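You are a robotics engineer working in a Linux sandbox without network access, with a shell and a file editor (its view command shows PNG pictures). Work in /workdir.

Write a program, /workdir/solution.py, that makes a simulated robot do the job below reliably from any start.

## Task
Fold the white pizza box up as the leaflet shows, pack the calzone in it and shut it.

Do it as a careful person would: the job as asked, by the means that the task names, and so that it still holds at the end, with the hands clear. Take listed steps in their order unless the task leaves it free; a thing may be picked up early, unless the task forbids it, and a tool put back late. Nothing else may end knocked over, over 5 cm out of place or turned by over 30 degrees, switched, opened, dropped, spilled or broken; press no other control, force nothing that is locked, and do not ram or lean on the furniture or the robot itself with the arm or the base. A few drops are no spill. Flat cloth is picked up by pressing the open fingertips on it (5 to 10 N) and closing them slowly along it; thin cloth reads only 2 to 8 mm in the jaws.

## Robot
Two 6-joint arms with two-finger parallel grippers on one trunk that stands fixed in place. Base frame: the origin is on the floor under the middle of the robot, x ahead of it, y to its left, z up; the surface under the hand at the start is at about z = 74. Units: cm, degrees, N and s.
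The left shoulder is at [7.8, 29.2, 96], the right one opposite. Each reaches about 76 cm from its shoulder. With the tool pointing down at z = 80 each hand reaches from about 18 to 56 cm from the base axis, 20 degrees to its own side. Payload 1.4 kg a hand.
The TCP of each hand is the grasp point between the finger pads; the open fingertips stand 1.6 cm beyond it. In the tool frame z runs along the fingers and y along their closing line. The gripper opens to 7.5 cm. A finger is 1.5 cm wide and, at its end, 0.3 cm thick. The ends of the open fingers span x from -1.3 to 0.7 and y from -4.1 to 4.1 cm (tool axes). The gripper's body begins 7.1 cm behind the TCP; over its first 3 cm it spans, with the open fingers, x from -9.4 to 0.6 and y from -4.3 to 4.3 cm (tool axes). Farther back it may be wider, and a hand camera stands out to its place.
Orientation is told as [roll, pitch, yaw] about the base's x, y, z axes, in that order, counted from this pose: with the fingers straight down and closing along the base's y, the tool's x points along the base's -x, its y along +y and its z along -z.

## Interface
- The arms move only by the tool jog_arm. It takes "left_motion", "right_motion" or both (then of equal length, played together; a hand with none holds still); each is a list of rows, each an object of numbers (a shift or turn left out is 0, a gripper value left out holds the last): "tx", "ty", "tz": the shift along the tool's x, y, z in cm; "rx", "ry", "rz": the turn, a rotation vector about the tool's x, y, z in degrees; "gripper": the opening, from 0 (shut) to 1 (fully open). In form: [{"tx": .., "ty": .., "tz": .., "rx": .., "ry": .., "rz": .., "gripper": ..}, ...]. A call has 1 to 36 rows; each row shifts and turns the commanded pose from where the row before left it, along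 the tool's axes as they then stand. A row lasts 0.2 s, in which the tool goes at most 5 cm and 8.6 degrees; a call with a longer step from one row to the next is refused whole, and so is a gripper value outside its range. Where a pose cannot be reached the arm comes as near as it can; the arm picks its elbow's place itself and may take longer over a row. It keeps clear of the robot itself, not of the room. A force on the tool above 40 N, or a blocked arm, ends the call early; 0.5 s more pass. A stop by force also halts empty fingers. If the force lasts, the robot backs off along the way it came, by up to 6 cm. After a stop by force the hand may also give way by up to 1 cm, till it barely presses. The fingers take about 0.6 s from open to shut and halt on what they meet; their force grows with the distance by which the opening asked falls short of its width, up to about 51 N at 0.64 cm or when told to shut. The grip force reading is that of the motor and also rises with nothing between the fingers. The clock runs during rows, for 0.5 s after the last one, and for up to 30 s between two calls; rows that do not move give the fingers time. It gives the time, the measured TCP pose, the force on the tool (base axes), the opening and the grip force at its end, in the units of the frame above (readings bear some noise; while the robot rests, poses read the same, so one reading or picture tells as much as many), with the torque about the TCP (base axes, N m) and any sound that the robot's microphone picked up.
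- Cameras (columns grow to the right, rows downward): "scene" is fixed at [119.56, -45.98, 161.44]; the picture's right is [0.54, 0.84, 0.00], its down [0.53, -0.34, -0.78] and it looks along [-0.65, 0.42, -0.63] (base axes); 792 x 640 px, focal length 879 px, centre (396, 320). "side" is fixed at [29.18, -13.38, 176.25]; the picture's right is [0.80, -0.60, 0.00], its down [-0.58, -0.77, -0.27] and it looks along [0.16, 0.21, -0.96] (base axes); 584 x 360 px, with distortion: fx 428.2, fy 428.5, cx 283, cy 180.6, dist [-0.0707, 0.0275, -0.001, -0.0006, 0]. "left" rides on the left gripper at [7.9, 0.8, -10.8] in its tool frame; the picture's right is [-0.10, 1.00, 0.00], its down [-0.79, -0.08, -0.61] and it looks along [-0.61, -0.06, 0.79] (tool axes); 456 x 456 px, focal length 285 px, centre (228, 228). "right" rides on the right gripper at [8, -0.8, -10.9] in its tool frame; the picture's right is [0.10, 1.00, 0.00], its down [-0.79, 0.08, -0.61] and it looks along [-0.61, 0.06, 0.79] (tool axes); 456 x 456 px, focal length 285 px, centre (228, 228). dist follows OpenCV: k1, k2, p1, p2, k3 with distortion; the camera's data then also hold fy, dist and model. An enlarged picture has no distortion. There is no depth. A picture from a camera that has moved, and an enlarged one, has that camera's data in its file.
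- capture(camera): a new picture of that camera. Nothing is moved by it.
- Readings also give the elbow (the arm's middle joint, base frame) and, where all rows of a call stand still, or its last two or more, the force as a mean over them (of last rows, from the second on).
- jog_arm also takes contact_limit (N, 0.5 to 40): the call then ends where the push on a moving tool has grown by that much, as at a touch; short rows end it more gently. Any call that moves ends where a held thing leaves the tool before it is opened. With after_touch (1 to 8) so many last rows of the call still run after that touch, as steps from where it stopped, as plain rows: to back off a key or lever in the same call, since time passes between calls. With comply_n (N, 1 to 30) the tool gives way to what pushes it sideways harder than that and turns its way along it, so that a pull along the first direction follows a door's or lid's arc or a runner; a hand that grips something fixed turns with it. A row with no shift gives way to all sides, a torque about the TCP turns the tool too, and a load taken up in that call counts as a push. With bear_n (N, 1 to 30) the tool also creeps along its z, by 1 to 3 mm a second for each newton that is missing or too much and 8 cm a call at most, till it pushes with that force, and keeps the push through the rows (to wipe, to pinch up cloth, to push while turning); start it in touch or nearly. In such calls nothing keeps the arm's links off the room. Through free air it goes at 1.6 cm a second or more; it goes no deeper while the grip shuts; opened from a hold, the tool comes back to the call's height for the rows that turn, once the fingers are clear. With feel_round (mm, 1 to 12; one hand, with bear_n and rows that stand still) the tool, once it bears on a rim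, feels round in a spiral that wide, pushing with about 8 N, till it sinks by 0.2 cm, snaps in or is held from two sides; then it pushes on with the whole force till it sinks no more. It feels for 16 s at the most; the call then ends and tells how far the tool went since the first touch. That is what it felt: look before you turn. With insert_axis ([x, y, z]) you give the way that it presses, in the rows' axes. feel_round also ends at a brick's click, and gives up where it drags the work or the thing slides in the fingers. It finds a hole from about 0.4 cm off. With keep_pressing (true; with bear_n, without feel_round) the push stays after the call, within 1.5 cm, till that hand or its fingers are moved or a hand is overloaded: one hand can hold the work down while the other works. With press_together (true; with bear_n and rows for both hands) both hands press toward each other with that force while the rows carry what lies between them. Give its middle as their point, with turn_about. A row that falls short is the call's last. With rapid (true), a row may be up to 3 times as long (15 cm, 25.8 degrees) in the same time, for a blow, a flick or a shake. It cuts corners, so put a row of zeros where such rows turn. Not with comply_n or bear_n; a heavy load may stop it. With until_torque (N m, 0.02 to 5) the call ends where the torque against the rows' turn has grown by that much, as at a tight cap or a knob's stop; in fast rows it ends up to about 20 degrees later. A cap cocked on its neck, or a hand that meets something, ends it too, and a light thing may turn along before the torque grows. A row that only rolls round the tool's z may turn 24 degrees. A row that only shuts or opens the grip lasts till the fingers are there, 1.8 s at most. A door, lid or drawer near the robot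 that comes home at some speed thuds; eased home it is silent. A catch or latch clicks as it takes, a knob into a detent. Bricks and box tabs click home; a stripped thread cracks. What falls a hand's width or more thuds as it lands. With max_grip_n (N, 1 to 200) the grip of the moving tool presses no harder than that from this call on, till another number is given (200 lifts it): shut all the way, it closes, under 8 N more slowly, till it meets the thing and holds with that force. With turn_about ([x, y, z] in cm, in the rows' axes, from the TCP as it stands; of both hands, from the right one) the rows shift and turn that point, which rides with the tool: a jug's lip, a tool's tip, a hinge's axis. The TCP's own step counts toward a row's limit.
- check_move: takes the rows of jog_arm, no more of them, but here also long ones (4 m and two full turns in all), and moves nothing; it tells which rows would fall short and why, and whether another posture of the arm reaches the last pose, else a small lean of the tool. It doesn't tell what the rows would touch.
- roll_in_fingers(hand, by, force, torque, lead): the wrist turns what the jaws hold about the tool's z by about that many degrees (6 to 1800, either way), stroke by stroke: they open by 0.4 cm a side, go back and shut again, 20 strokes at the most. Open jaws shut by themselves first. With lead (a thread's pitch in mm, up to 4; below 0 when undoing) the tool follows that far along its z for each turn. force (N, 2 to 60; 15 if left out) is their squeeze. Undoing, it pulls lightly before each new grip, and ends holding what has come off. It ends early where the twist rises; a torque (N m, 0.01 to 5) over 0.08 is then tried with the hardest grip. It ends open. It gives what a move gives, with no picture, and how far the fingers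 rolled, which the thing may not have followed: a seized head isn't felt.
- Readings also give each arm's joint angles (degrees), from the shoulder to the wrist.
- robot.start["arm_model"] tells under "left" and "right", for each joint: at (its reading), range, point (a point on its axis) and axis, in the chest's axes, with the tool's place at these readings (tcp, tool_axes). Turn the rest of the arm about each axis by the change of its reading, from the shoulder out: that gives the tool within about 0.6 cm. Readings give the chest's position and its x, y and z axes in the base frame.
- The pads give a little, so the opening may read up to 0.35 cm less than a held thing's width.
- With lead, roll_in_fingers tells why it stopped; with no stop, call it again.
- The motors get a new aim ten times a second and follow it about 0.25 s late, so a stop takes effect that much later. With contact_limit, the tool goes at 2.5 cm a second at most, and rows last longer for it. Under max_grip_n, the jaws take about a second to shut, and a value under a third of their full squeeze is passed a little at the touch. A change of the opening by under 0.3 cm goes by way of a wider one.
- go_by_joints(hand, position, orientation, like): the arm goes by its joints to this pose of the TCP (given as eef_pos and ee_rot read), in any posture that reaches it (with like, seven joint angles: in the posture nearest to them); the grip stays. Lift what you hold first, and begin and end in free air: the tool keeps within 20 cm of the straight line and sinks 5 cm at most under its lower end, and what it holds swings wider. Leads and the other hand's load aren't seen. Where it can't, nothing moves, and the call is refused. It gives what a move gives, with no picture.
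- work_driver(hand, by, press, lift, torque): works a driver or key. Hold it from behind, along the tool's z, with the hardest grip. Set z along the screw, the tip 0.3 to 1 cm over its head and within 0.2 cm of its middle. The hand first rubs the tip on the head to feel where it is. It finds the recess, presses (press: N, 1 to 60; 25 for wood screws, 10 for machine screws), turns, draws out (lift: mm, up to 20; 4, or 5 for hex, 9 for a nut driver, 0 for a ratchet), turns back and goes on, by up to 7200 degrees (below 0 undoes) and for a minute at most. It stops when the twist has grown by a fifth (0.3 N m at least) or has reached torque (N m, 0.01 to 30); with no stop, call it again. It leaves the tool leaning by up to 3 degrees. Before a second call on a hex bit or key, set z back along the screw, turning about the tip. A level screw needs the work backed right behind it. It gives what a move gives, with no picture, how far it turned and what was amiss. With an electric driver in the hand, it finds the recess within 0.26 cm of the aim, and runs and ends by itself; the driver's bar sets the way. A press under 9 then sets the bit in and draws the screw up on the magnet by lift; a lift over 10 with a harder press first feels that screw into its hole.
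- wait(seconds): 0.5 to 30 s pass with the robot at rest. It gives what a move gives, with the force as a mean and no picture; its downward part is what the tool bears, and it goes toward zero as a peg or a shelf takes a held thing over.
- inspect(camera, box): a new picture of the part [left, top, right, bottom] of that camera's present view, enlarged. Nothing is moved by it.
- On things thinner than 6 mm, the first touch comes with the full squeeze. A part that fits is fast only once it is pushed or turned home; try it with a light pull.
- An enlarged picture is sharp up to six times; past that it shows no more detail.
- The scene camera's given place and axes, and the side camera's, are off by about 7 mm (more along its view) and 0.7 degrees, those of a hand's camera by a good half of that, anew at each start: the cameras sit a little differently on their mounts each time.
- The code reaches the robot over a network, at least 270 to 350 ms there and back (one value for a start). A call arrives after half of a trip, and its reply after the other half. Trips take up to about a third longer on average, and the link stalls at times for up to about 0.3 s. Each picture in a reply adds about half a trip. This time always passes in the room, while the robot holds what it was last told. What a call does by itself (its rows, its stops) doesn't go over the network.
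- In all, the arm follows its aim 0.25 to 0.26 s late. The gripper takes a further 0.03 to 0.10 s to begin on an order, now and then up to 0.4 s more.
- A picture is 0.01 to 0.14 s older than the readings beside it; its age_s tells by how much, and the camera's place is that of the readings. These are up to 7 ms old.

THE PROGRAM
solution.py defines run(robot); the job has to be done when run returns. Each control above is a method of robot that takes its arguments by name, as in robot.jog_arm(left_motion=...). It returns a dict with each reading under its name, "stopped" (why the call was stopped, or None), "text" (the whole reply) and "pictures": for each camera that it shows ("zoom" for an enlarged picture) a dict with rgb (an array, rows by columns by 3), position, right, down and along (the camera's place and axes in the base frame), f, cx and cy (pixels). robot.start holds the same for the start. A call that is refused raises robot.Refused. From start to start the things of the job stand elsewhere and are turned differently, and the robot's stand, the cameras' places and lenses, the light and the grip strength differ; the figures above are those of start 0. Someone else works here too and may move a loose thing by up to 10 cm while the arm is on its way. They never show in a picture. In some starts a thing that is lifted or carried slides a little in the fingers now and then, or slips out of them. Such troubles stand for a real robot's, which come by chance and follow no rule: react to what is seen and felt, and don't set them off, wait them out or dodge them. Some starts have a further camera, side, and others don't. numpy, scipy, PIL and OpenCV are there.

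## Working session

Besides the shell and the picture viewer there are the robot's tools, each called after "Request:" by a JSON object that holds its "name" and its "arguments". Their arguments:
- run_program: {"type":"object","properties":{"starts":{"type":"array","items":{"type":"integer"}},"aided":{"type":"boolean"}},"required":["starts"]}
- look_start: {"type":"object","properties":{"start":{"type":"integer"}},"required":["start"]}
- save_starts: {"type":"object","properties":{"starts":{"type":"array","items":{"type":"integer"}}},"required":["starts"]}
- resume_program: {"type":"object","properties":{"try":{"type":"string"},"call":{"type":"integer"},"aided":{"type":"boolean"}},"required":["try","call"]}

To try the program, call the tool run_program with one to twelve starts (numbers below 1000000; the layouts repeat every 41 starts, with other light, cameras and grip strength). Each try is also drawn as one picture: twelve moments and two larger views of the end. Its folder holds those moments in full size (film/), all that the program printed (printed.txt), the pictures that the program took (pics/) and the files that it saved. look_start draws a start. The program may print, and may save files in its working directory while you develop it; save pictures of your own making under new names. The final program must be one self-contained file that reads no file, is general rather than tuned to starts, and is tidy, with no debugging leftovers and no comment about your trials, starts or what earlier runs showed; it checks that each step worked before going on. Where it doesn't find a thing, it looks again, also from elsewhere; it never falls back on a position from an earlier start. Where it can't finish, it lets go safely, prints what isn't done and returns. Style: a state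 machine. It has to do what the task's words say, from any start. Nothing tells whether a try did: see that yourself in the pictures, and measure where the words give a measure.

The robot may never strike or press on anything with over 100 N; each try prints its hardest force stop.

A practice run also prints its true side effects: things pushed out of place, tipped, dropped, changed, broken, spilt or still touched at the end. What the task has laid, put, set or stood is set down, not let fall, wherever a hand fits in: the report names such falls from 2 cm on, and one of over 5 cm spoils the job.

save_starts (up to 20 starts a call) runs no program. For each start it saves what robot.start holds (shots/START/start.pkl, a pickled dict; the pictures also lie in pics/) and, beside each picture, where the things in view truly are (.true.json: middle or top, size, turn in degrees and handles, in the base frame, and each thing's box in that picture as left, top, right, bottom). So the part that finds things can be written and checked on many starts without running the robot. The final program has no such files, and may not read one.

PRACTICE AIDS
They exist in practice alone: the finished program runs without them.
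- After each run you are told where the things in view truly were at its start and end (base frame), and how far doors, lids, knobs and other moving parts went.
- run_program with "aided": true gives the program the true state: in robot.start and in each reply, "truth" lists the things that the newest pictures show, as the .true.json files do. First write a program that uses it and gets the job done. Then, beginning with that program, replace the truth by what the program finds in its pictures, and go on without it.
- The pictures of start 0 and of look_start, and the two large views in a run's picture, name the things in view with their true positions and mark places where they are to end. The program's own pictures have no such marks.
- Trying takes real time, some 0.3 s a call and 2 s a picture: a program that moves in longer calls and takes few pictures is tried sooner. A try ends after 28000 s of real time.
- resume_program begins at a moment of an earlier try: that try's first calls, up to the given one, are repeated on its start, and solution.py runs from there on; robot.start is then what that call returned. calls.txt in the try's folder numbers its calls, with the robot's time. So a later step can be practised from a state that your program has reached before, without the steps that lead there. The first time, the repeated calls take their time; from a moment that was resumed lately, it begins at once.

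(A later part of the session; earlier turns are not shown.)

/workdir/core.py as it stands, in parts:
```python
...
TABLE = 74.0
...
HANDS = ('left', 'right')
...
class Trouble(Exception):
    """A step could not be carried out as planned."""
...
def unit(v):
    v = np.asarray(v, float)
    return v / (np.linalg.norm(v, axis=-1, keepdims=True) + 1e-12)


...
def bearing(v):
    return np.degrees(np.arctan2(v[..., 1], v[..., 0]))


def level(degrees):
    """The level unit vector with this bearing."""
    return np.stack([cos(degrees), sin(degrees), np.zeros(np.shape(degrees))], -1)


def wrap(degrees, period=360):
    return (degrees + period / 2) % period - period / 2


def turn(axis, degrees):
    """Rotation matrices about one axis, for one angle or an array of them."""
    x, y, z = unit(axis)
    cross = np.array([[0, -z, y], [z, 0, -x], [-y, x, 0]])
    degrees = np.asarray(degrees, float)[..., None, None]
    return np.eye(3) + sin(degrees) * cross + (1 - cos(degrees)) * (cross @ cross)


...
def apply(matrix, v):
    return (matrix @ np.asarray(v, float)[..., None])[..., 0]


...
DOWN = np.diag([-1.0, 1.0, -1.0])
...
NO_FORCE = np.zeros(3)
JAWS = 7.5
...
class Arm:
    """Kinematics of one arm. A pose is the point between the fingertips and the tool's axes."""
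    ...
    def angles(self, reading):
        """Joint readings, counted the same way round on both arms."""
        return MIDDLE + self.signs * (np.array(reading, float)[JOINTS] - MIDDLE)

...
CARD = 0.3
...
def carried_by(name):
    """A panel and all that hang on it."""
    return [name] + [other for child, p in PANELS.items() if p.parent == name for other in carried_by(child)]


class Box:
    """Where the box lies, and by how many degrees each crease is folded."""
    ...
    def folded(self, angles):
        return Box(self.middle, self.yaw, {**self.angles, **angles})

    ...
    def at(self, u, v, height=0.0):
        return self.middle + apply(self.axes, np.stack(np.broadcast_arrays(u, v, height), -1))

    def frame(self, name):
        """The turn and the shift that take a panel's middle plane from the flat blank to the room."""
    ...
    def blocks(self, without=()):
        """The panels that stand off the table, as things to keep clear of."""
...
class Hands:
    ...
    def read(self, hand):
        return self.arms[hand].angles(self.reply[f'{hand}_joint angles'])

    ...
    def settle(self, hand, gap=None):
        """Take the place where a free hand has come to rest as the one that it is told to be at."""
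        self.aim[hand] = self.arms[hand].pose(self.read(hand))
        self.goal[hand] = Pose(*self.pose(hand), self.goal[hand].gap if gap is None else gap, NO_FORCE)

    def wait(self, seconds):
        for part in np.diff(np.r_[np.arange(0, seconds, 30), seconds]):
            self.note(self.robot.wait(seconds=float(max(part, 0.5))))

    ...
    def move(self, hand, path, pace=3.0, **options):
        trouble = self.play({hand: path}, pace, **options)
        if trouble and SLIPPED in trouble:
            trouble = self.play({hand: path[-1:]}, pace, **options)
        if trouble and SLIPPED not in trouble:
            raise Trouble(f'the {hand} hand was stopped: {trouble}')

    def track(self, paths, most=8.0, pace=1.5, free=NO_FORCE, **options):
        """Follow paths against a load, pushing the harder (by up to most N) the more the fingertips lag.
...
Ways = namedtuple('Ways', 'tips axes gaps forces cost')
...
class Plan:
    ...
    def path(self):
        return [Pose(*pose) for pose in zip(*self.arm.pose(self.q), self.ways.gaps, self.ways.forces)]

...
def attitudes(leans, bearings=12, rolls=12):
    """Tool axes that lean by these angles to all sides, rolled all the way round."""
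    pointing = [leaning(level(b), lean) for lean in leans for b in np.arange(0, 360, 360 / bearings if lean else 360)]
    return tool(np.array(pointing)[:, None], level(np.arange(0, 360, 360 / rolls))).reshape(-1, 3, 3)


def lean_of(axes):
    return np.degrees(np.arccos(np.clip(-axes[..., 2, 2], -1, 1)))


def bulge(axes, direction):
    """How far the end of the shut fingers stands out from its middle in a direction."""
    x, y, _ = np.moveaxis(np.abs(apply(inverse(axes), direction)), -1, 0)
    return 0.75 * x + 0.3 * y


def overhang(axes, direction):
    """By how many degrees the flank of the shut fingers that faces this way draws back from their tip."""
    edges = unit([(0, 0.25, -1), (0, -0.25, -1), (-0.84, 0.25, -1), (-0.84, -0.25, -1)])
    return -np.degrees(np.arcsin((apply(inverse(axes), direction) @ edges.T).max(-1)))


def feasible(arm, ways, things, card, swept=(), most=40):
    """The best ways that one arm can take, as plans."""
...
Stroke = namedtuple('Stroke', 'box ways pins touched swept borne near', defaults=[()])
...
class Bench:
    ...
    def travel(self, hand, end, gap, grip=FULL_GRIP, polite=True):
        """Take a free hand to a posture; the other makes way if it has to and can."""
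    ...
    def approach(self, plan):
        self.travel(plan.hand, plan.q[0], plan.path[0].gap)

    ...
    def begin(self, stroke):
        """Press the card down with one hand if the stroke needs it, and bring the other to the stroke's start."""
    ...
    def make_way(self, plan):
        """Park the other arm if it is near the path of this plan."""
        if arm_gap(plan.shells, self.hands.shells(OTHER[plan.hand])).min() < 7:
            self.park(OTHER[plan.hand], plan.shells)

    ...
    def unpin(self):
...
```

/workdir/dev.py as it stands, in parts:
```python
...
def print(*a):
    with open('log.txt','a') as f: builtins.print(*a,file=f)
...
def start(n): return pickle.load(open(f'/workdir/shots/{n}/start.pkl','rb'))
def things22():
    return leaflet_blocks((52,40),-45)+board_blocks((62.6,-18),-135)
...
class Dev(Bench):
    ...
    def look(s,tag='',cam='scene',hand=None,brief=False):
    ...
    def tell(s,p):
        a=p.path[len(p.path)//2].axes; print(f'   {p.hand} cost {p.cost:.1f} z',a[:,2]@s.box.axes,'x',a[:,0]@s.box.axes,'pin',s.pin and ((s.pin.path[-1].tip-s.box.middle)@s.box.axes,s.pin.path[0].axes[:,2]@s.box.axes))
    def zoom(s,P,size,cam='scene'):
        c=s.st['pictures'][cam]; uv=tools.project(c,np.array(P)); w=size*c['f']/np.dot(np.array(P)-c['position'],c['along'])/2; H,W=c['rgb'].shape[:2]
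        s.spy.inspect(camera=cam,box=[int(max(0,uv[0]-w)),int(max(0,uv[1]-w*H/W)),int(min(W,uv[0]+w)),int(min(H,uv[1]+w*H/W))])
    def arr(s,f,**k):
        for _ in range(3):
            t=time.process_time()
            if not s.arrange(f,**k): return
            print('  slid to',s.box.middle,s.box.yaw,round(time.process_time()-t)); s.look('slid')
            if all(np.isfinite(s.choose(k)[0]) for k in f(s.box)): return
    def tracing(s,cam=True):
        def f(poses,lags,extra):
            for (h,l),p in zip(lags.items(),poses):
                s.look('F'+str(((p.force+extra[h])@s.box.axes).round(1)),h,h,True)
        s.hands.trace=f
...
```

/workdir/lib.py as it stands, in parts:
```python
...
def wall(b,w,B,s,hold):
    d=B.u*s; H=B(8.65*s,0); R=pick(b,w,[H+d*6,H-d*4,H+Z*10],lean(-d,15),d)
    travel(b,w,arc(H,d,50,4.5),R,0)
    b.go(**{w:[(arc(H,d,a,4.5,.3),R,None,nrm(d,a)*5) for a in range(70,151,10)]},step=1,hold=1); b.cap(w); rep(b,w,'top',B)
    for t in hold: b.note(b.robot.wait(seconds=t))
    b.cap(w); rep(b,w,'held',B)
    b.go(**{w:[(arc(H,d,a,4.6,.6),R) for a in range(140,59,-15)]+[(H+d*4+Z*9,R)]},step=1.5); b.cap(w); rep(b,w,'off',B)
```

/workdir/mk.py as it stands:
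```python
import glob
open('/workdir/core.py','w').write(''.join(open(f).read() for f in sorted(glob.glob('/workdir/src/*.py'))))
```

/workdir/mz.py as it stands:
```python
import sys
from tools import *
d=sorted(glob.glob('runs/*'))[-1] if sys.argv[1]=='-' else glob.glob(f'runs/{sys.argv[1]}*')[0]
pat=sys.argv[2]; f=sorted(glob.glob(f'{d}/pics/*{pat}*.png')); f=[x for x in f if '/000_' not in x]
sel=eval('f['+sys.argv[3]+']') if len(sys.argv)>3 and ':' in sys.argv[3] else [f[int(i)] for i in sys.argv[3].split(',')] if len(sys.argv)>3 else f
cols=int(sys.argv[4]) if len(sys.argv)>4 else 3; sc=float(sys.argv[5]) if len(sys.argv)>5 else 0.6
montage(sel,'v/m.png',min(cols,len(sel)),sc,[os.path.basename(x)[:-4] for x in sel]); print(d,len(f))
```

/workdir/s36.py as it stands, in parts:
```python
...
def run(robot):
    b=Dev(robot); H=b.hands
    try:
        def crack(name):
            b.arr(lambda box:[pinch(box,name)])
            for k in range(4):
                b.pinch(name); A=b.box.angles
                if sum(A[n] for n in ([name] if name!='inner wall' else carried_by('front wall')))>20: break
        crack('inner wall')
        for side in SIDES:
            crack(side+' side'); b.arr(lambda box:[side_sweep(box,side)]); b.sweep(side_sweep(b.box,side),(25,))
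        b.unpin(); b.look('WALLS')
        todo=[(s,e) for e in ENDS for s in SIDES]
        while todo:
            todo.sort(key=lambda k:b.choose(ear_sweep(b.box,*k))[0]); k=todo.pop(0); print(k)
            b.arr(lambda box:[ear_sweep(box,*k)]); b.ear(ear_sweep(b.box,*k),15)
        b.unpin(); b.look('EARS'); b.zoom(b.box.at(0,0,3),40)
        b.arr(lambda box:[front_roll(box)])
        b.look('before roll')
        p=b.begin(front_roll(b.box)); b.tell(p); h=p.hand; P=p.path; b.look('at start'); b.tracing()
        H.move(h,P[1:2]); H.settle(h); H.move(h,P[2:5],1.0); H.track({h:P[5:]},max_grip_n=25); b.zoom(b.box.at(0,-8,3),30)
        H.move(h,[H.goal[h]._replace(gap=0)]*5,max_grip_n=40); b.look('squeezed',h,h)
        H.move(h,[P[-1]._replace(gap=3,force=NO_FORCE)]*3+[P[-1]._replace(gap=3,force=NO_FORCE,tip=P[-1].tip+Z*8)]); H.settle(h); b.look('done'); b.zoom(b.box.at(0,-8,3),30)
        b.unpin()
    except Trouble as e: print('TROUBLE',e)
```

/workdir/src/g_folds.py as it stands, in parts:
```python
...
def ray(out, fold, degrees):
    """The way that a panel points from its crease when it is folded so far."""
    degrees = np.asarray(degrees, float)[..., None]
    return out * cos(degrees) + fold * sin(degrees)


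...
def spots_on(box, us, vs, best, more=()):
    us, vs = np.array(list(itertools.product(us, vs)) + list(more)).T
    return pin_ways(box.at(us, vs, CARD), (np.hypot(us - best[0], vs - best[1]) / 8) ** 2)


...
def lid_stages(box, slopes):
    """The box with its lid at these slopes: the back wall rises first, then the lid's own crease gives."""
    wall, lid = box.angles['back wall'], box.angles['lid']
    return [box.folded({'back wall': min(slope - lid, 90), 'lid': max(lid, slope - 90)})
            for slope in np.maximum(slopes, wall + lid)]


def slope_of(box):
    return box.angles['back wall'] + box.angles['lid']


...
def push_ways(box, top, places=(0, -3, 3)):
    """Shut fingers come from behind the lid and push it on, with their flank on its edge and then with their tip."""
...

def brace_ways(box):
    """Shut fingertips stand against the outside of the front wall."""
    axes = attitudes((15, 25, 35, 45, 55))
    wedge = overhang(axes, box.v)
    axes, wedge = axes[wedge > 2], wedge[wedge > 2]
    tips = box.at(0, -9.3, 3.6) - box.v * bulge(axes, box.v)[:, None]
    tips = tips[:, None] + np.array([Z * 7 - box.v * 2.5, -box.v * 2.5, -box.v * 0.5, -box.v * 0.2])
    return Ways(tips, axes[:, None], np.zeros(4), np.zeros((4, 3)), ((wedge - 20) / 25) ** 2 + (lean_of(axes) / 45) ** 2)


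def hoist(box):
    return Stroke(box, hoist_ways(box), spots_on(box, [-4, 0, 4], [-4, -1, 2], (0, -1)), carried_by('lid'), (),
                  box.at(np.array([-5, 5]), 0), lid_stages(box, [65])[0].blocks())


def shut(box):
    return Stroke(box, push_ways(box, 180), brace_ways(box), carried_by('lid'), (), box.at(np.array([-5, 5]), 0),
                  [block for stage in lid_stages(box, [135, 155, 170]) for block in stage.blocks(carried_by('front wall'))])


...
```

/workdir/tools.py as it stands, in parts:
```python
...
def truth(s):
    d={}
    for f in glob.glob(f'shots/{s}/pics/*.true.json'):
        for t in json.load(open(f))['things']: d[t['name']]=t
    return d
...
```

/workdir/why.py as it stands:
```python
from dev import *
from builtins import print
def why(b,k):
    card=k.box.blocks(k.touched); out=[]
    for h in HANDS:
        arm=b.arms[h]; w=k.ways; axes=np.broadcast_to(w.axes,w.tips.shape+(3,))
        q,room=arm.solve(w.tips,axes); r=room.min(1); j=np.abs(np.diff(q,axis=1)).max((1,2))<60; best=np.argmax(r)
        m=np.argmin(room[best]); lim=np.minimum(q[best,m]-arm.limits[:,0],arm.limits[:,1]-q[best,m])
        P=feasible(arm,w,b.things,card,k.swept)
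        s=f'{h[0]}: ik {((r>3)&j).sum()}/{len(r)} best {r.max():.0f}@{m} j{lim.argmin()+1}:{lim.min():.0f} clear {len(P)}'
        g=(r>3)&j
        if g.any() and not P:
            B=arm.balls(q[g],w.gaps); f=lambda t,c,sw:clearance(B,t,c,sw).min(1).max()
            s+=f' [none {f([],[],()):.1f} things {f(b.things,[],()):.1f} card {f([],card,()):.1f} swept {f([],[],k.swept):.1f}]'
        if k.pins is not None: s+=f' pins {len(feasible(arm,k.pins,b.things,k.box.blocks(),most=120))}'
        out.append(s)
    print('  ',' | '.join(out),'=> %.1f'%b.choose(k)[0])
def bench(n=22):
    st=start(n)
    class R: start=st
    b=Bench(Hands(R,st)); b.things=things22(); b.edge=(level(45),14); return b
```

View /workdir/v/m.png

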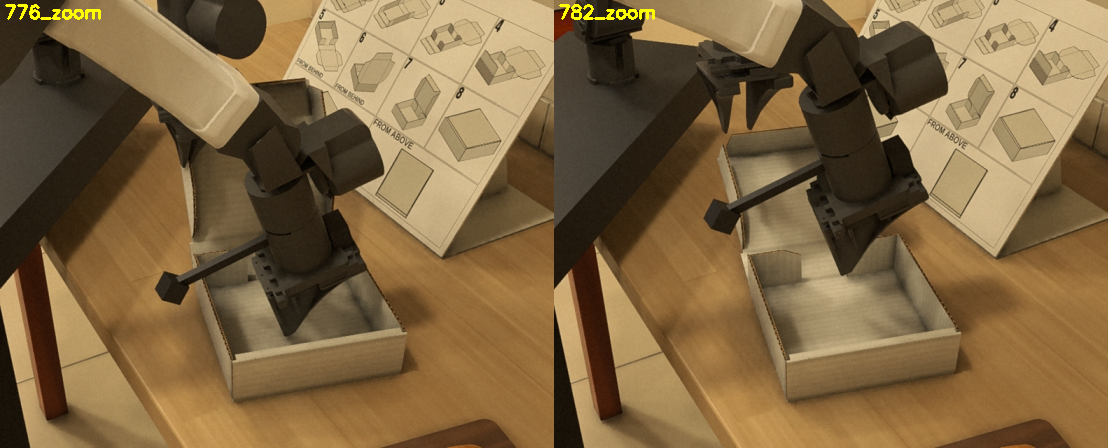

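```bash
cd /workdir && cat >> src/g_folds.py <<'E'


def upright(box, top=135):
    near = [block for stage in lid_stages(box, [90, 115, top + 4]) for block in stage.blocks()]
    return Stroke(box, push_ways(box, top), spots_on(box, [-4, 0, 4], [-5, -3, -1, 1], (0, -2)), carried_by('lid'), (),
                  box.at(np.array([-5, 5]), 0), near)


BOARD = 1.2


def pick_ways(middle, yaw):
    """The jaws come down on both long sides of the calzone, and lift it."""
    choices = np.array(list(itertools.product((0, -1.5, 1.5), (0, -12, 12), range(-60, 61, 10), range(-24, 25, 6), (0, 180))))
    place, skew, tilt, lean, flip = choices.T
    axes = turn(Z, yaw + skew) @ turn(X, lean) @ turn(Y, tilt) @ turn(Z, flip) @ DOWN
    low = 0.35 + JAWS / 2 * np.abs(axes[:, 2, 1]) + 0.75 * np.abs(axes[:, 2, 0])
    tips = np.r_[middle[:2], TABLE + BOARD] + level(yaw) * place[:, None] + Z * low[:, None]
    tips = tips + (axes[..., 2] * [1, 1, 0]) * 0.8
    back = unit(Z - axes[..., 2])
    tips = np.stack([tips + back * 7.5, tips + back * 3, tips, tips + back * 8], 1)
    cost = (place / 2) ** 2 + (skew / 14) ** 2 + (tilt / 45) ** 2 + (lean / 9) ** 2
    return Ways(tips, axes[:, None], np.full(4, JAWS), np.zeros((4, 3)), cost)
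E
python3 mk.py; cat > o2.py <<'E'
from why import *
from tools import truth
for n in range(30):
    st=start(n); t=truth(n)
    if 'calzone' not in t: print(n,'no calzone'); continue
    c=t['calzone']; w=pick_ways(np.array(c['centre']),c['yaw']); s=f"{n} {c['centre']} {c['yaw']:.0f} {c['size']} board {t.get('serving board',{}).get('centre')} {t.get('serving board',{}).get('yaw')}"
    for h in HANDS:
        a=Arm(st,h); P=feasible(a,w,[],[],most=3); d=np.array(c['centre'])-a.foot
        s+=f' | {h[0]} r={np.hypot(*d[:2]):.0f} rel={wrap(c["yaw"]-bearing(d),180):.0f} cost={P[0].cost if P else np.inf:.1f}'
    print(s)
E
python3 o2.py
```

```text
0 [58.7, -9.1, 76.7] -80 [12.4, 5.5, 3.0] board [58.7, -9.1, 74.6] -170.0 | l r=66 rel=-43 cost=3.0 | r r=57 rel=78 cost=2.0
1 [69.1, -7.4, 76.7] 170 [12.4, 5.5, 3.0] board None None | l r=73 rel=21 cost=11.6 | r r=67 rel=-30 cost=2.9
2 [70.5, -13.7, 76.7] -47 [12.4, 5.5, 3.0] board None None | l r=78 rel=-13 cost=inf | r r=67 rel=-61 cost=7.1
3 [53.4, -13.2, 76.7] 169 [12.4, 5.5, 3.0] board None None | l r=64 rel=31 cost=1.6 | r r=50 rel=-31 cost=0.2
4 [53.8, -17.3, 76.7] -132 [12.4, 5.5, 3.0] board None None | l r=67 rel=-87 cost=inf | r r=49 rel=33 cost=0.2
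5 [66.6, -18.5, 76.7] 19 [12.4, 5.5, 3.0] board None None | l r=78 rel=58 cost=inf | r r=62 rel=8 cost=0.8
6 [60.4, -13.2, 76.7] 24 [12.4, 5.5, 3.0] board None None | l r=69 rel=62 cost=11.9 | r r=57 rel=7 cost=0.4
7 [59.2, -16.7, 76.7] -6 [12.4, 5.5, 3.0] board None None | l r=71 rel=35 cost=10.2 | r r=55 rel=-20 cost=0.4
8 [60.7, -10.1, 76.7] -115 [12.4, 5.5, 3.0] board None None | l r=68 rel=-79 cost=inf | r r=58 rel=45 cost=0.9
9 [60.4, -15.1, 76.7] 172 [12.4, 5.5, 3.0] board None None | l r=71 rel=32 cost=10.1 | r r=56 rel=-23 cost=0.4
10 [47.1, -1.3, 76.7] -128 [12.4, 5.5, 3.0] board None None | l r=52 rel=89 cost=1.1 | r r=50 rel=17 cost=0.2
11 [59.5, -19.1, 76.7] 72 [12.4, 5.5, 3.0] board None None | l r=73 rel=-65 cost=inf | r r=55 rel=60 cost=0.9
12 [60.5, -4.8, 76.7] -93 [12.4, 5.5, 3.0] board None None | l r=65 rel=-60 cost=4.5 | r r=60 rel=62 cost=2.2
13 [61.5, -6.5, 76.7] 107 [12.4, 5.5, 3.0] board None None | l r=66 rel=-40 cost=3.2 | r r=60 rel=84 cost=5.7
14 [70.5, -17.0, 76.7] 92 [12.4, 5.5, 3.0] board None None | l r=80 rel=-52 cost=inf | r r=66 rel=81 cost=inf
15 [52.7, -19.8, 76.7] -129 [12.4, 5.5, 3.0] board [52.6, -19.8, 74.6] 141.0 | l r=68 rel=-82 cost=inf | r r=48 rel=39 cost=0.1
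16 [54.6, -19.5, 76.7] 132 [12.4, 5.5, 3.0] board None None | l r=69 rel=-2 cost=3.5 | r r=50 rel=-60 cost=0.2
17 [53.9, -8.3, 76.7] -40 [12.4, 5.5, 3.0] board None None | l r=61 rel=-1 cost=0.8 | r r=53 rel=-64 cost=0.3
18 [48.1, -22.5, 76.7] 129 [12.4, 5.5, 3.0] board [48.1, -22.5, 74.6] 39.0 | l r=67 rel=0 cost=1.9 | r r=43 rel=-61 cost=0.0
19 [57.7, -17.8, 76.7] 77 [12.4, 5.5, 3.0] board None None | l r=70 rel=-60 cost=12.6 | r r=53 rel=64 cost=0.3
20 [60.6, 8.0, 76.7] 164 [12.4, 5.5, 3.0] board None None | l r=59 rel=6 cost=0.8 | r r=67 rel=-51 cost=4.8
21 [66.9, -17.8, 76.7] 153 [12.4, 5.5, 3.0] board None None | l r=77 rel=11 cost=inf | r r=62 rel=-38 cost=1.3
22 [62.6, -18.0, 76.7] -144 [12.4, 5.5, 3.0] board None None | l r=74 rel=76 cost=inf | r r=58 rel=24 cost=0.8
23 [57.7, -12.4, 76.7] 161 [12.4, 5.5, 3.0] board None None | l r=67 rel=20 cost=2.2 | r r=55 rel=-38 cost=0.4
24 [67.9, -21.3, 76.7] 134 [12.4, 5.5, 3.0] board None None | l r=80 rel=-6 cost=inf | r r=63 rel=-54 cost=2.4
25 [62.0, -4.8, 76.7] 174 [12.4, 5.5, 3.0] board None None | l r=66 rel=26 cost=2.1 | r r=61 rel=-30 cost=1.2
26 [57.1, -13.2, 76.7] -12 [12.4, 5.5, 3.0] board None None | l r=67 rel=28 cost=2.7 | r r=54 rel=-30 cost=0.4
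27 [53.0, -9.0, 76.7] 26 [12.4, 5.5, 3.0] board None None | l r=61 rel=66 cost=2.7 | r r=51 rel=2 cost=0.2
28 [67.5, 8.9, 76.7] -39 [12.4, 5.5, 3.0] board None None | l r=65 rel=-20 cost=1.4 | r r=73 rel=-71 cost=inf
29 [62.2, -11.1, 76.7] -137 [12.4, 5.5, 3.0] board None None | l r=70 rel=79 cost=inf | r r=59 rel=24 cost=0.8
```

```bash
cd /workdir && cat >> src/g_folds.py <<'E'


def put_ways(box, grip, middle):
    """The calzone, whose middle lay there when it was gripped so, goes down on the base in any direction."""
    spins = turn(Z, np.arange(0, 360, 10))
    spots = box.at(0, np.array([0, -1.2, 1.2]), CARD - BOARD)
    tips = spots[:, None] + apply(spins, grip.tip - np.r_[middle[:2], TABLE])
    tips = tips[:, :, None] + Z * np.array([9.5, 2, 0, 0, 9.5])[:, None]
    axes = np.tile(spins @ grip.axes, (len(spots), 1, 1))[:, None]
    return Ways(tips.reshape(-1, 5, 3), axes, np.array([5.5, 5.5, 5.5, JAWS, JAWS]), np.zeros((5, 3)),
                np.repeat([0, 0.5, 0.5], len(spins)))
E
python3 mk.py; cat > solution.py <<'E'
import sys; sys.path.insert(0,'/workdir')
from dev import *
def push(b,stroke,most=3):
    H=b.hands; p=b.begin(stroke); b.tell(p); h=p.hand; P=p.path; b.look('at start')
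    H.move(h,P[1:2]); H.settle(h); H.move(h,P[2:4],1.0); b.tracing()
    for q in P[4:]:
        H.track({h:[q]},most)
        if b.spy.truth['box']['tilt']>8: raise Trouble('tipping')
    b.zoom(b.box.at(0,0,8),50)
    return h,P
def run(robot):
    b=Dev(robot,base=709); H=b.hands
    try:
        b.arr(lambda box:[upright(box)])
        h,P=push(b,upright(b.box)); H.wait(10)
        for q in P[-2:5:-1]:
            H.move(h,[q._replace(force=NO_FORCE)],1.5); b.look('back',h,h,True)
            if q is not P[-2] and abs(slope_of(b.box)-last)<2: break
            last=slope_of(b.box)
        H.move(h,[H.goal[h]._replace(tip=H.goal[h].tip+b.box.v*3),H.goal[h]._replace(tip=H.goal[h].tip+b.box.v*4+Z*6)]); H.settle(h)
        b.unpin(); b.look('UPRIGHT'); b.zoom(b.box.at(0,0,8),50)
        mid=np.array([62.6,-18,0]); things=b.things[:2]; h='right'; arm=b.arms[h]
        for p in feasible(arm,pick_ways(mid,-144),things,b.box.blocks()):
            puts=feasible(arm,put_ways(b.box,p.path[2],mid),things,b.box.blocks())
            if puts: break
        b.tell(p); b.make_way(p); b.make_way(puts[0]); b.things=things; b.approach(p); P=p.path
        H.move(h,P[1:2]); H.settle(h); H.track({h:P[2:3]},4); b.look('down',h,h)
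        H.move(h,[H.goal[h]._replace(gap=0)]*9,max_grip_n=5); b.look('grip',h,h); print(H.reply['right_grasp_force'],b.spy.truth['calzone'])
        H.move(h,[P[3]._replace(gap=0)],1.5,max_grip_n=5); b.look('up',h,h); print(b.spy.truth['calzone']); b.zoom(mid+Z*80,30)
        Q=puts[0].path; b.travel(h,puts[0].q[0],0,5); H.move(h,[q._replace(gap=0) for q in Q[1:3]],1.5,max_grip_n=5); b.look('set',h,h); print(b.spy.truth['calzone'])
        H.move(h,[Q[3]]*4+Q[4:],2); H.settle(h); b.look('PACKED'); print(b.spy.truth['calzone']); b.zoom(b.box.at(0,0,8),50)
        b.things=things22()[:3]
        b.arr(lambda box:[shut(box)])
        h,P=push(b,shut(b.box))
        H.move(h,[P[-1]._replace(force=-Z*7)]*3); b.look('pressed',h,h); H.wait(5)
        H.move(h,[P[-1]._replace(force=NO_FORCE,tip=P[-1].tip+Z*z) for z in (1,3,9)],1); H.settle(h); b.look('let go'); b.unpin(); H.wait(10); b.look('end'); b.zoom(b.box.at(0,0,5),40)
    except Trouble as e: print('TROUBLE',e)
E
```

```text
(no output)
```

Request:
{"name": "resume_program", "arguments": {"try": "064_start22", "call": 709, "aided": true}}

```text
start 22: the program ran to its end; ended at 1530 s after 1 calls; force stops 0; side effects: none; picture: runs/066_start22/film.png
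truly, at the start (base frame, cm): white pizza box middle [38.5, 2.6, 74.1], turned 48.0 degrees; calzone middle [62.6, -18.0, 76.7], turned -144.0 degrees; white pizza box inside top [38.4, 2.7, 74.3], turned 48.0 degrees; white pizza box back wall middle [29.8, 10.5, 74.1], turned to -0.0 degrees (shut 90.0, open 0.0); white pizza box right back ear middle [37.4, 18.9, 74.1], turned to 0.0 degrees (shut 90.0, open 0.0); white pizza box lid middle [21.4, 18.1, 74.1], turned to 0.0 degrees (shut 90.0, open 0.0); white pizza box right lid wing middle [28.1, 26.0, 74.1], turned to 0.0 degrees (shut 90.0, open 0.0); white pizza box left back ear middle [22.2, 2.1, 74.1], turned to 0.0 degrees (shut 90.0, open 0.0); white pizza box right side middle [46.1, 11.0, 74.1], turned to 0.0 degrees (shut 90.0, open 0.0); white pizza box left lid wing middle [14.2, 10.7, 74.1], turned to 0.0 degrees (shut 90.0, open 0.0); white pizza box left side middle [30.9, -5.8, 74.1], turned to 0.0 degrees (shut 90.0, open 0.0); white pizza box left front ear middle [39.6, -13.7, 74.1], turned to -0.0 degrees (shut 90.0, open 0.0); white pizza box lid flap middle [13.4, 25.4, 74.1], turned to 0.0 degrees (shut 90.0, open 0.0); white pizza box front wall middle [47.3, -5.4, 74.1], turned to -0.0 degrees (shut 90.0, open 0.0); white pizza box right front ear middle [54.8, 3.1, 74.1], turned to -0.0 degrees (shut 90.0, open 0.0); white pizza box wall top middle [49.5, -7.4, 74.1], turned to -0.0 degrees (shut 90.0, open 0.0)
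truly, at the end (base frame, cm): white pizza box middle [45.8, 0.9, 74.1], turned 30.0 degrees; calzone middle [62.6, -18.0, 76.7], turned -144.0 degrees; white pizza box inside top [45.7, 1.1, 74.3], turned 30.0 degrees; white pizza box wall top middle [50.3, -6.7, 79.5], turned to 78.6 degrees (shut 90.0, open 0.0); white pizza box inner wall middle [50.1, -6.4, 77.0], turned to 100.5 degrees (shut 90.0, open 0.0); white pizza box left side middle [38.3, -3.4, 76.8], turned to 88.7 degrees (shut 90.0, open 0.0); white pizza box front wall middle [50.4, -7.0, 76.8], turned to 89.6 degrees (shut 90.0, open 0.0); white pizza box left front ear middle [45.3, -9.6, 76.9], turned to 89.6 degrees (shut 90.0, open 0.0); white pizza box right side middle [53.4, 5.3, 76.8], turned to 88.9 degrees (shut 90.0, open 0.0); white pizza box left back ear middle [36.4, 5.6, 76.9], turned to 90.8 degrees (shut 90.0, open 0.0); white pizza box right back ear middle [46.5, 11.3, 76.9], turned to 94.8 degrees (shut 90.0, open 0.0); white pizza box left lid wing middle [27.5, 16.5, 79.5], turned to 93.3 degrees (shut 90.0, open 0.0); white pizza box back wall middle [39.9, 11.1, 74.9], turned to 15.4 degrees (shut 90.0, open 0.0); white pizza box lid middle [34.4, 20.6, 77.4], turned to -3.3 degrees (shut 90.0, open 0.0); white pizza box lid flap middle [30.6, 27.1, 81.2], turned to 101.0 degrees (shut 90.0, open 0.0); white pizza box right lid wing middle [41.5, 24.6, 79.5], turned to 90.3 degrees (shut 90.0, open 0.0)
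truly, parts that move: white pizza box back wall turns from 90 (shut) to 0 (open) degrees: -0 at the start, -0 to 15.4 on the way, 15.4 at the end; white pizza box right back ear turns from 90 (shut) to 0 (open) degrees: 0 at the start, 0 to 94.8 on the way, 94.8 at the end; white pizza box lid turns from 90 (shut) to 0 (open) degrees: 0 at the start, -3.3 to 0 on the way, -3.3 at the end; white pizza box right lid wing turns from 90 (shut) to 0 (open) degrees: 0 at the start, 0 to 90.3 on the way, 90.3 at the end; white pizza box left back ear turns from 90 (shut) to 0 (open) degrees: 0 at the start, 0 to 90.8 on the way, 90.8 at the end; white pizza box right side turns from 90 (shut) to 0 (open) degrees: 0 at the start, 0 to 88.9 on the way, 88.9 at the end; white pizza box left lid wing turns from 90 (shut) to 0 (open) degrees: 0 at the start, 0 to 93.3 on the way, 93.3 at the end; white pizza box left side turns from 90 (shut) to 0 (open) degrees: 0 at the start, 0 to 88.7 on the way, 88.7 at the end
```

```bash
cd /workdir && ./lg; python3 mz.py - zoom : 3 0.6
```

```text
/workdir/runs/066_start22
#710 t1529   box(45.8,0.9,30.1,0) fw=90 wt=79 iw=100 bw=15 l=-3 lf=101 ls=89 llw=93 lfe=90 lbe=91 rs=89 rlw=90
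TROUBLE there is no place for the box where the arms reach it
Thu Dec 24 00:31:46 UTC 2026Traceback (most recent call last):
  File "/workdir/mz.py", line 7, in <module>
    montage(sel,'v/m.png',min(cols,len(sel)),sc,[os.path.basename(x)[:-4] for x in sel]); print(d,len(f))
    ~~~~~~~^^^^^^^^^^^^^^^^^^^^^^^^^^^^^^^^^^^^^^^^^^^^^^^^^^^^^^^^^^^^^^^^^^^^^^^^^^^^^
  File "/workdir/tools.py", line 6, in montage
    h=max(i.shape[0] for i in ims); w=max(i.shape[1] for i in ims)
ValueError: max() iterable argument is empty
```

```bash
cd /workdir && cat > o.py <<'E'
from why import *
b=bench()
A={'front wall':90,'wall top':79,'inner wall':100,'left side':89,'right side':89,'left front ear':90,'right front ear':90,'left back ear':91,'right back ear':95,'lid flap':101,'left lid wing':95,'right lid wing':90,'back wall':15}
for pose in [((45.8,0.9),30),((45,0),10),((40,-5),20),((48,-3),45)]:
    box=Box(*pose,A); b.box=box; print(pose)
    for top in (100,112,122,135):
        k=upright(box,top); why(b,k); print('      pins near',len(feasible(b.arms['right'],k.pins,b.things,k.near,most=600)))
E
python3 o.py
```

```text
((45.8, 0.9), 30)
   l: ik 77/318 best 36@11 j5:57 clear 21 pins 120 | r: ik 0/318 best -55@0 j3:12 clear 0 pins 120 => inf
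      pins near 0
   l: ik 74/318 best 34@13 j5:59 clear 19 pins 120 | r: ik 0/318 best -55@0 j3:12 clear 0 pins 120 => inf
      pins near 0
   l: ik 71/318 best 33@3 j5:33 clear 17 pins 120 | r: ik 0/318 best -55@0 j3:12 clear 0 pins 120 => inf
      pins near 0
   l: ik 66/318 best 33@3 j5:33 clear 16 pins 120 | r: ik 0/318 best -55@0 j3:12 clear 0 pins 120 => inf
      pins near 0
((45, 0), 10)
   l: ik 106/306 best 41@11 j3:58 clear 8 pins 120 | r: ik 0/306 best -199@0 j4:-10 clear 0 pins 120 => 3.5
      pins near 3
   l: ik 101/306 best 40@13 j6:57 clear 8 pins 120 | r: ik 0/306 best -199@0 j4:-10 clear 0 pins 120 => 3.7
      pins near 2
   l: ik 94/306 best 39@14 j6:54 clear 8 pins 120 | r: ik 0/306 best -199@0 j4:-10 clear 0 pins 120 => inf
      pins near 0
   l: ik 87/306 best 38@15 j6:52 clear 8 pins 120 | r: ik 0/306 best -199@0 j4:-10 clear 0 pins 120 => inf
      pins near 0
((40, -5), 20)
   l: ik 90/306 best 35@0 j4:35 clear 30 pins 120 | r: ik 0/306 best -70@0 j4:11 clear 0 pins 120 => 2.8
      pins near 2
   l: ik 85/306 best 35@0 j4:35 clear 29 pins 120 | r: ik 0/306 best -70@0 j4:11 clear 0 pins 120 => inf
      pins near 0
   l: ik 82/306 best 34@14 j6:40 clear 27 pins 120 | r: ik 0/306 best -70@0 j4:11 clear 0 pins 120 => inf
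      pins near 0
   l: ik 80/306 best 32@15 j6:37 clear 27 pins 120 | r: ik 0/306 best -70@0 j4:11 clear 0 pins 120 => inf
      pins near 0
((48, -3), 45)
   l: ik 34/330 best 26@11 j6:31 clear 13 pins 103 | r: ik 3/330 best 7@0 j4:22 clear 0 [none -5.8 things -5.8 card -5.8 swept -5.8] pins 120 => inf
      pins near 0
   l: ik 32/330 best 24@13 j6:24 clear 11 pins 103 | r: ik 3/330 best 7@0 j4:22 clear 0 [none -5.8 things -5.8 card -5.8 swept -5.8] pins 120 => inf
      pins near 0
   l: ik 31/330 best 22@14 j6:22 clear 10 pins 103 | r: ik 2/330 best 7@0 j4:22 clear 0 [none -5.8 things -5.8 card -5.8 swept -5.8] pins 120 => inf
      pins near 0
   l: ik 29/330 best 20@15 j6:21 clear 8 pins 103 | r: ik 1/330 best 7@0 j4:22 clear 0 [none -5.8 things -5.8 card -5.8 swept -5.8] pins 120 => inf
      pins near 0
```

```bash
cd /workdir && python3 - <<'E'
s=open('/workdir/solution.py').read()
a=s.index("        b.arr(lambda box:[upright"); c=s.index("        mid=np.array")
open('/workdir/solution.py','w').write((s[:a]+s[c:]))
E
```

```text
(no output)
```

Request:
{"name": "resume_program", "arguments": {"try": "064_start22", "call": 709, "aided": true}}

```text
start 22: the program ran to its end; ended at 1632 s after 68 calls; force stops 0; side effects: takeout box lid is still touched; picture: runs/067_start22/film.png
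truly, at the start (base frame, cm): white pizza box middle [38.5, 2.6, 74.1], turned 48.0 degrees; calzone middle [62.6, -18.0, 76.7], turned -144.0 degrees; white pizza box inside top [38.4, 2.7, 74.3], turned 48.0 degrees; white pizza box back wall middle [29.8, 10.5, 74.1], turned to -0.0 degrees (shut 90.0, open 0.0); white pizza box right back ear middle [37.4, 18.9, 74.1], turned to 0.0 degrees (shut 90.0, open 0.0); white pizza box lid middle [21.4, 18.1, 74.1], turned to 0.0 degrees (shut 90.0, open 0.0); white pizza box right lid wing middle [28.1, 26.0, 74.1], turned to 0.0 degrees (shut 90.0, open 0.0); white pizza box left back ear middle [22.2, 2.1, 74.1], turned to 0.0 degrees (shut 90.0, open 0.0); white pizza box right side middle [46.1, 11.0, 74.1], turned to 0.0 degrees (shut 90.0, open 0.0); white pizza box left lid wing middle [14.2, 10.7, 74.1], turned to 0.0 degrees (shut 90.0, open 0.0); white pizza box left side middle [30.9, -5.8, 74.1], turned to 0.0 degrees (shut 90.0, open 0.0); white pizza box left front ear middle [39.6, -13.7, 74.1], turned to -0.0 degrees (shut 90.0, open 0.0); white pizza box lid flap middle [13.4, 25.4, 74.1], turned to 0.0 degrees (shut 90.0, open 0.0); white pizza box front wall middle [47.3, -5.4, 74.1], turned to -0.0 degrees (shut 90.0, open 0.0); white pizza box right front ear middle [54.8, 3.1, 74.1], turned to -0.0 degrees (shut 90.0, open 0.0); white pizza box wall top middle [49.5, -7.4, 74.1], turned to -0.0 degrees (shut 90.0, open 0.0)
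truly, at the end (base frame, cm): white pizza box middle [46.1, 0.3, 74.1], turned 30.0 degrees; calzone middle [47.2, 1.0, 75.8], turned -140.0 degrees; white pizza box inside top [46.0, 0.5, 74.3], turned 30.0 degrees; white pizza box lid flap middle [49.0, -4.7, 86.4], turned to 100.9 degrees (shut 90.0, open 0.0); white pizza box wall top middle [50.6, -7.3, 79.5], turned to 78.5 degrees (shut 90.0, open 0.0); white pizza box lid middle [44.9, 2.3, 84.0], turned to 64.7 degrees (shut 90.0, open 0.0); white pizza box front wall middle [50.8, -7.6, 76.8], turned to 89.6 degrees (shut 90.0, open 0.0); white pizza box inner wall middle [50.4, -7.0, 77.0], turned to 100.5 degrees (shut 90.0, open 0.0); white pizza box right lid wing middle [52.7, 5.3, 82.4], turned to 90.3 degrees (shut 90.0, open 0.0); white pizza box left lid wing middle [38.7, -3.0, 82.4], turned to 93.2 degrees (shut 90.0, open 0.0); white pizza box right side middle [53.6, 4.7, 76.8], turned to 89.7 degrees (shut 90.0, open 0.0); white pizza box left side middle [38.6, -4.1, 76.8], turned to 89.5 degrees (shut 90.0, open 0.0); serving board middle [62.6, -17.9, 74.6], turned 126.0 degrees; white pizza box back wall middle [41.3, 8.5, 76.8], turned to 83.7 degrees (shut 90.0, open 0.0); white pizza box right back ear middle [46.6, 10.8, 76.8], turned to 89.7 degrees (shut 90.0, open 0.0); white pizza box left back ear middle [36.7, 5.0, 76.8], turned to 89.2 degrees (shut 90.0, open 0.0)
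truly, parts that move: white pizza box back wall turns from 90 (shut) to 0 (open) degrees: -0 at the start, -0 to 90.5 on the way, 83.7 at the end; white pizza box right back ear turns from 90 (shut) to 0 (open) degrees: 0 at the start, 0 to 94.8 on the way, 89.7 at the end; white pizza box lid turns from 90 (shut) to 0 (open) degrees: 0 at the start, -3.3 to 92.1 on the way, 64.7 at the end; white pizza box right lid wing turns from 90 (shut) to 0 (open) degrees: 0 at the start, 0 to 90.3 on the way, 90.3 at the end; white pizza box left back ear turns from 90 (shut) to 0 (open) degrees: 0 at the start, 0 to 90.8 on the way, 89.2 at the end; white pizza box right side turns from 90 (shut) to 0 (open) degrees: 0 at the start, 0 to 89.7 on the way, 89.7 at the end; white pizza box left lid wing turns from 90 (shut) to 0 (open) degrees: 0 at the start, 0 to 93.3 on the way, 93.2 at the end; white pizza box left side turns from 90 (shut) to 0 (open) degrees: 0 at the start, 0 to 89.5 on the way, 89.5 at the end
```

```bash
cd /workdir && ./lg; python3 mz.py - zoom : 2 0.6
```

```text
/workdir/runs/067_start22
#710 t1529   box(45.8,0.9,30.1,0) fw=90 wt=79 iw=100 bw=15 l=-3 lf=101 ls=89 llw=93 lfe=90 lbe=91 rs=89 rlw=90
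   right cost 0.8 z [ 0.5   0.05 -0.87] x [-0.86 -0.09 -0.5 ] pin None
#715 t1539 down r tip(5.4 -25.1 1.9) goal(5.5 -24.7 1.9) F(-9 4 2) g7.45 box(45.8,0.9,30.1,0) fw=90 wt=79 iw=100 bw=15 l=-3 lf=101 ls=89 llw=93 lfe=90 lbe=91 rs=89 rlw=90
#717 t1544 grip r tip(5.6 -24.9 1.7) goal(5.5 -24.7 1.9) F(0 -0 -0) g4.94 box(45.8,0.9,30.1,0) fw=90 wt=79 iw=100 bw=15 l=-3 lf=101 ls=89 llw=93 lfe=90 lbe=91 rs=89 rlw=90
8.4 {'name': 'calzone', 'centre': [63.1, -18.4, 76.7], 'size': [12.4, 5.5, 3.0], 'yaw': -140.0, 'tilt': 0, 'foot_top_z': [75.2, 78.2]}
#719 t1546 up r tip(3.3 -24.9 8.6) goal(3.4 -24.9 9.7) F(-2 1 -4) g4.94 box(45.8,0.9,30.1,0) fw=90 wt=79 iw=100 bw=15 l=-3 lf=101 ls=89 llw=93 lfe=90 lbe=91 rs=89 rlw=90
{'name': 'calzone', 'centre': [60.8, -19.2, 83.3], 'size': [12.4, 5.5, 3.0], 'yaw': -140.0, 'tilt': 2, 'foot_top_z': [81.5, 85.0]}
#723 t1553 set r tip(0.6 0.1 1.6) goal(0.4 0.0 1.0) F(1 -1 -1) g4.94 box(45.8,0.9,30.1,0) fw=90 wt=79 iw=100 bw=15 l=-3 lf=101 ls=89 llw=93 lfe=90 lbe=91 rs=89 rlw=90
{'name': 'calzone', 'centre': [46.9, 1.7, 75.9], 'size': [12.4, 5.5, 3.0], 'yaw': -140.0, 'tilt': 1, 'foot_top_z': [74.3, 77.6]}
#725 t1556 PACKED  box(45.8,0.9,30.1,0) fw=90 wt=79 iw=100 bw=15 l=-3 lf=101 ls=89 llw=93 lfe=90 lbe=91 rs=89 rlw=90
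{'name': 'calzone', 'centre': [46.9, 1.7, 75.8], 'size': [12.4, 5.5, 3.0], 'yaw': -140.0, 'tilt': 0, 'foot_top_z': [74.3, 77.3]}
   left cost 0.7 z [-0.   -0.57 -0.82] x [-0.82 -0.47  0.33] pin (array([ -0.  , -10.24,   3.6 ]), array([ 0.21,  0.37, -0.91]))
#731 t1570 at start  box(45.8,0.9,30.1,0) fw=90 wt=79 iw=100 bw=15 l=-3 lf=101 ls=89 llw=93 lfe=90 lbe=91 rs=89 rlw=90
#735 F[-0.1  1.1  2.7] tip [ 0.  29.5  6. ] lag [0.  0.2 0. ] bw=23 l=-1 
#737 F[-0.1  0.7  1.8] tip [-0.  27.7  9.7] lag [-0.1  0.3 -0.2] bw=32 l=2 rfe=90 
#739 F[-0.1  0.5  1.9] tip [ 0.1 25.4 12.7] lag [-0.   0.3 -0.1] bw=40 l=4 
#741 F[0.1 0.  1.3] tip [-0.1 22.7 15.4] lag [ 0.1  0.3 -0.1] bw=47 l=6 
#743 F[-0.1 -0.8  0.7] tip [ 0.1 19.7 17.5] lag [-0.1  0.2 -0.1] bw=55 l=8 
#745 F[ 0.  -1.6 -0.1] tip [ 0.  16.3 19.2] lag [-0.   0.1 -0.3] bw=64 l=9 
#747 F[ 0.2 -2.1 -0.7] tip [-0.1 13.  20.1] lag [ 0.1  0.  -0.3] bw=74 
#749 F[ 0.1 -2.2 -0.8] tip [ 0.1 10.1 20.3] lag [ 0.  -0.  -0.3] bw=83 
#751 F[ 0.1 -2.1 -0.9] tip [ 0.   7.5 20. ] lag [ 0.  -0.  -0.2] bw=90 
#753 F[ 0.1 -2.4 -1.5] tip [ 0.   5.1 19.5] lag [ 0.  -0.1 -0.4] l=19 
#755 F[ 0.  -2.3 -1.9] tip [ 0.1  2.6 18.5] lag [-0.1 -0.  -0.5] l=29 
#757 F[ 0.  -1.8 -1.9] tip [ 0.1  0.4 16.9] lag [-0.1  0.1 -0.5] l=39 
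#759 F[ 0.1 -1.9 -2.3] tip [ 0.  -1.5 15.1] lag [-0.1  0.  -0.5] l=49 
#761 F[-0.  -1.6 -2.2] tip [ 0.1 -2.8 12.9] lag [-0.1 -0.  -0.4] l=60 
#763 F[ 0.1 -1.1 -2. ] tip [-0.1 -3.8 10.5] lag [ 0.  -0.  -0.3] l=70 
#765 F[ 0.1 -1.3 -2.5] tip [ 0.  -4.4  8.2] lag [-0.  -0.1 -0.3] l=80 
#767 F[ 0.1 -1.  -2.4] tip [-0.  -4.6  6.2] lag [ 0.  -0.1 -0.2] l=89 
#770 t1608 pressed l tip(-0.0 -4.3 5.3) goal(0.0 -4.7 6.0) F(1 -1 7) g0.0 box(46.1,0.3,30.5,0) fw=90 wt=78 iw=100 bw=90 l=92 lf=102 ls=90 llw=93 lfe=90 lbe=90 rs=90 rlw=90 rfe=90
#773 t1617 let go  box(46.1,0.3,30.5,0) fw=90 wt=78 iw=100 bw=84 l=65 lf=101 ls=90 llw=93 lfe=90 lbe=89 rs=90 rlw=90 rfe=90 rbe=90
#776 t1630 end  box(46.1,0.3,30.5,0) fw=90 wt=78 iw=100 bw=84 l=65 lf=101 ls=90 llw=93 lfe=90 lbe=89 rs=90 rlw=90 rfe=90 rbe=90
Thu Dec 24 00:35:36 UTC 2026
runs/067_start22 4
```

```bash
cd /workdir && python3 - <<'E'
s=open('src/g_folds.py').read()
a=s.index("def upright("); b=s.index("BOARD = 1.2")
s=s[:a]+s[b:]
a=s.index("def brace_ways("); b=s.index("def hoist(")
s=s[:a]+'''def brace_ways(spot, toward):
    """Shut fingertips stand against a spot on the outside of a wall."""
    axes = attitudes((15, 25, 35, 45, 55))
    wedge = overhang(axes, toward)
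    axes, wedge = axes[wedge > 2], wedge[wedge > 2]
    tips = spot - toward * bulge(axes, toward)[:, None]
    tips = tips[:, None] + Z * np.array([7, 0, 0, 0])[:, None] - toward * np.array([4, 3, 0.6, 0.1])[:, None]
    return Ways(tips, axes[:, None], np.zeros(4), np.zeros((4, 3)), ((wedge - 20) / 25) ** 2 + (lean_of(axes) / 45) ** 2)


def tuck_ways(box, places=(0, -2.5, 2.5)):
    """A fingertip on the flap draws the lid down, bends the flap in behind the front wall, and presses the lid home."""
    slope, flap = slope_of(box), box.angles['lid flap']
    slopes = np.r_[[slope] * 3, np.arange(slope + 8, 146, 10), 149, 154, 158, 162, 166, 169]
    slopes = np.maximum(slopes, min(slope, 158))
    flaps = np.maximum(np.interp(slopes, (135, 149, 158, 169), (0, 78, 108, 105)), flap)
    spots = np.array([shift + axes @ [0, 34.1, -CARD / 2] for axes, shift in
                      (stage.folded({'lid flap': angle}).frame('lid flap') for stage, angle in zip(lid_stages(box, slopes), flaps))])
    facing = ray(box.v, Z, slopes + flaps + 90)
    spots[:2] -= facing[:2] * np.array([5, 2])[:, None]
    lid = box.at(0, np.array([-10.5, -9.5, -6.5, -6.5, -6.5, -6.5]), np.array([7, 11, 10.5, 7.5, 5.6, 10.5]))
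    facing = np.concatenate([facing, [box.v] * 2, [-Z] * 4])
    axes = attitudes((0, 15, 25, 35, 45))
    wedge = overhang(axes, box.v)
    axes, wedge = axes[wedge > 4], wedge[wedge > 4]
    tips = np.concatenate([spots, lid]) - facing * bulge(axes[:, None], facing)[..., None]
    forces = facing * np.r_[0, 0, 0, np.interp(slopes[3:], (145, 158), (0.5, 2)), 0, 0, 0, 1, 6, 0][:, None]
    tips = tips + (box.u * np.array(places)[:, None])[:, None, None]
    cost = ((wedge - 22) / 20) ** 2 + (lean_of(axes) / 45) ** 2 + (np.array(places)[:, None] / 4) ** 2
    return Ways(tips.reshape(-1, len(forces), 3), np.tile(axes, (len(places), 1, 1))[:, None], np.zeros(len(forces)),
                forces, cost.ravel())


def tuck(box):
    near = [block for stage in lid_stages(box, [0, 150]) for block in stage.blocks(['back wall'] + carried_by('left side')[1:] + carried_by('right side')[1:])]
    return Stroke(box, tuck_ways(box), brace_ways(box.at(0, 9.3, 3.2), -box.v), carried_by('lid') + carried_by('front wall'), (),
                  box.at(np.array([-5, 5]), 0), near)


'''+s[b:]
a=s.index("def shut("); b=s.index("BOARD = 1.2")
s=s[:a]+'''def shut(box):
    near = [block for stage in lid_stages(box, [135, 155]) for block in stage.blocks(carried_by('front wall'))]
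    return Stroke(box, push_ways(box, 155), brace_ways(box.at(0, -9.3, 3.2), box.v), carried_by('lid'), (),
                  box.at(np.array([-5, 5]), 0), near)


'''+s[b:]
open('src/g_folds.py','w').write(s)
E
python3 mk.py; cat > o.py <<'E'
from why import *
b=bench()
A={'front wall':90,'wall top':79,'inner wall':100,'left side':89,'right side':89,'left front ear':90,'right front ear':90,'left back ear':91,'right back ear':95,'lid flap':62,'left lid wing':90,'right lid wing':90,'back wall':15}
for pose in [((45.8,0.9),30),((45,0),10),((40,-5),20),((48,-3),45),((42,8),0),((40,5),-20)]:
    box=Box(*pose,A); b.box=box; print(pose)
    why(b,shut(box)); why(b,tuck(box.folded({'back wall':75,'lid':48})))
E
python3 o.py
```

```text
((45.8, 0.9), 30)
   l: ik 62/318 best 33@3 j5:33 clear 16 pins 0 | r: ik 0/318 best -55@0 j3:12 clear 0 pins 28 => 1.8
   l: ik 0/321 best -114@11 j4:-13 clear 0 pins 0 | r: ik 51/321 best 30@0 j6:57 clear 40 pins 0 => 2.0
((45, 0), 10)
   l: ik 83/306 best 38@17 j6:49 clear 8 pins 0 | r: ik 0/306 best -199@0 j4:-10 clear 0 pins 59 => 2.2
   l: ik 0/300 best -56@11 j4:6 clear 0 pins 0 | r: ik 68/300 best 33@0 j6:56 clear 40 pins 0 => 1.8
((40, -5), 20)
   l: ik 75/306 best 31@3 j3:31 clear 27 pins 0 | r: ik 0/306 best -70@0 j4:11 clear 0 pins 63 => 1.3
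   l: ik 0/300 best -95@11 j4:4 clear 0 pins 0 | r: ik 87/300 best 39@0 j4:58 clear 40 pins 0 => 1.9
((48, -3), 45)
   l: ik 29/330 best 16@2 j3:16 clear 8 pins 0 | r: ik 1/330 best 7@0 j4:22 clear 0 [none -5.8 things -5.8 card -5.8 swept -5.8] pins 0 => inf
   l: ik 0/294 best -189@11 j4:-4 clear 0 pins 0 | r: ik 23/294 best 27@0 j4:54 clear 23 pins 0 => 4.3
((42, 8), 0)
   l: ik 63/318 best 39@0 j5:39 clear 0 [none 8.3 things -3.4 card 7.8 swept 8.3] pins 5 | r: ik 0/318 best -344@0 j4:-13 clear 0 pins 63 => inf
   l: ik 33/321 best 20@11 j6:34 clear 33 pins 0 | r: ik 79/321 best 32@0 j6:45 clear 40 pins 0 => 1.7
((40, 5), -20)
   l: ik 29/306 best 23@0 j5:33 clear 0 [none 8.1 things -7.5 card 7.7 swept 8.1] pins 24 | r: ik 0/306 best -415@0 j4:-10 clear 0 pins 65 => inf
   l: ik 55/300 best 35@11 j5:46 clear 40 pins 0 | r: ik 98/300 best 34@0 j6:48 clear 40 pins 0 => 2.1
```

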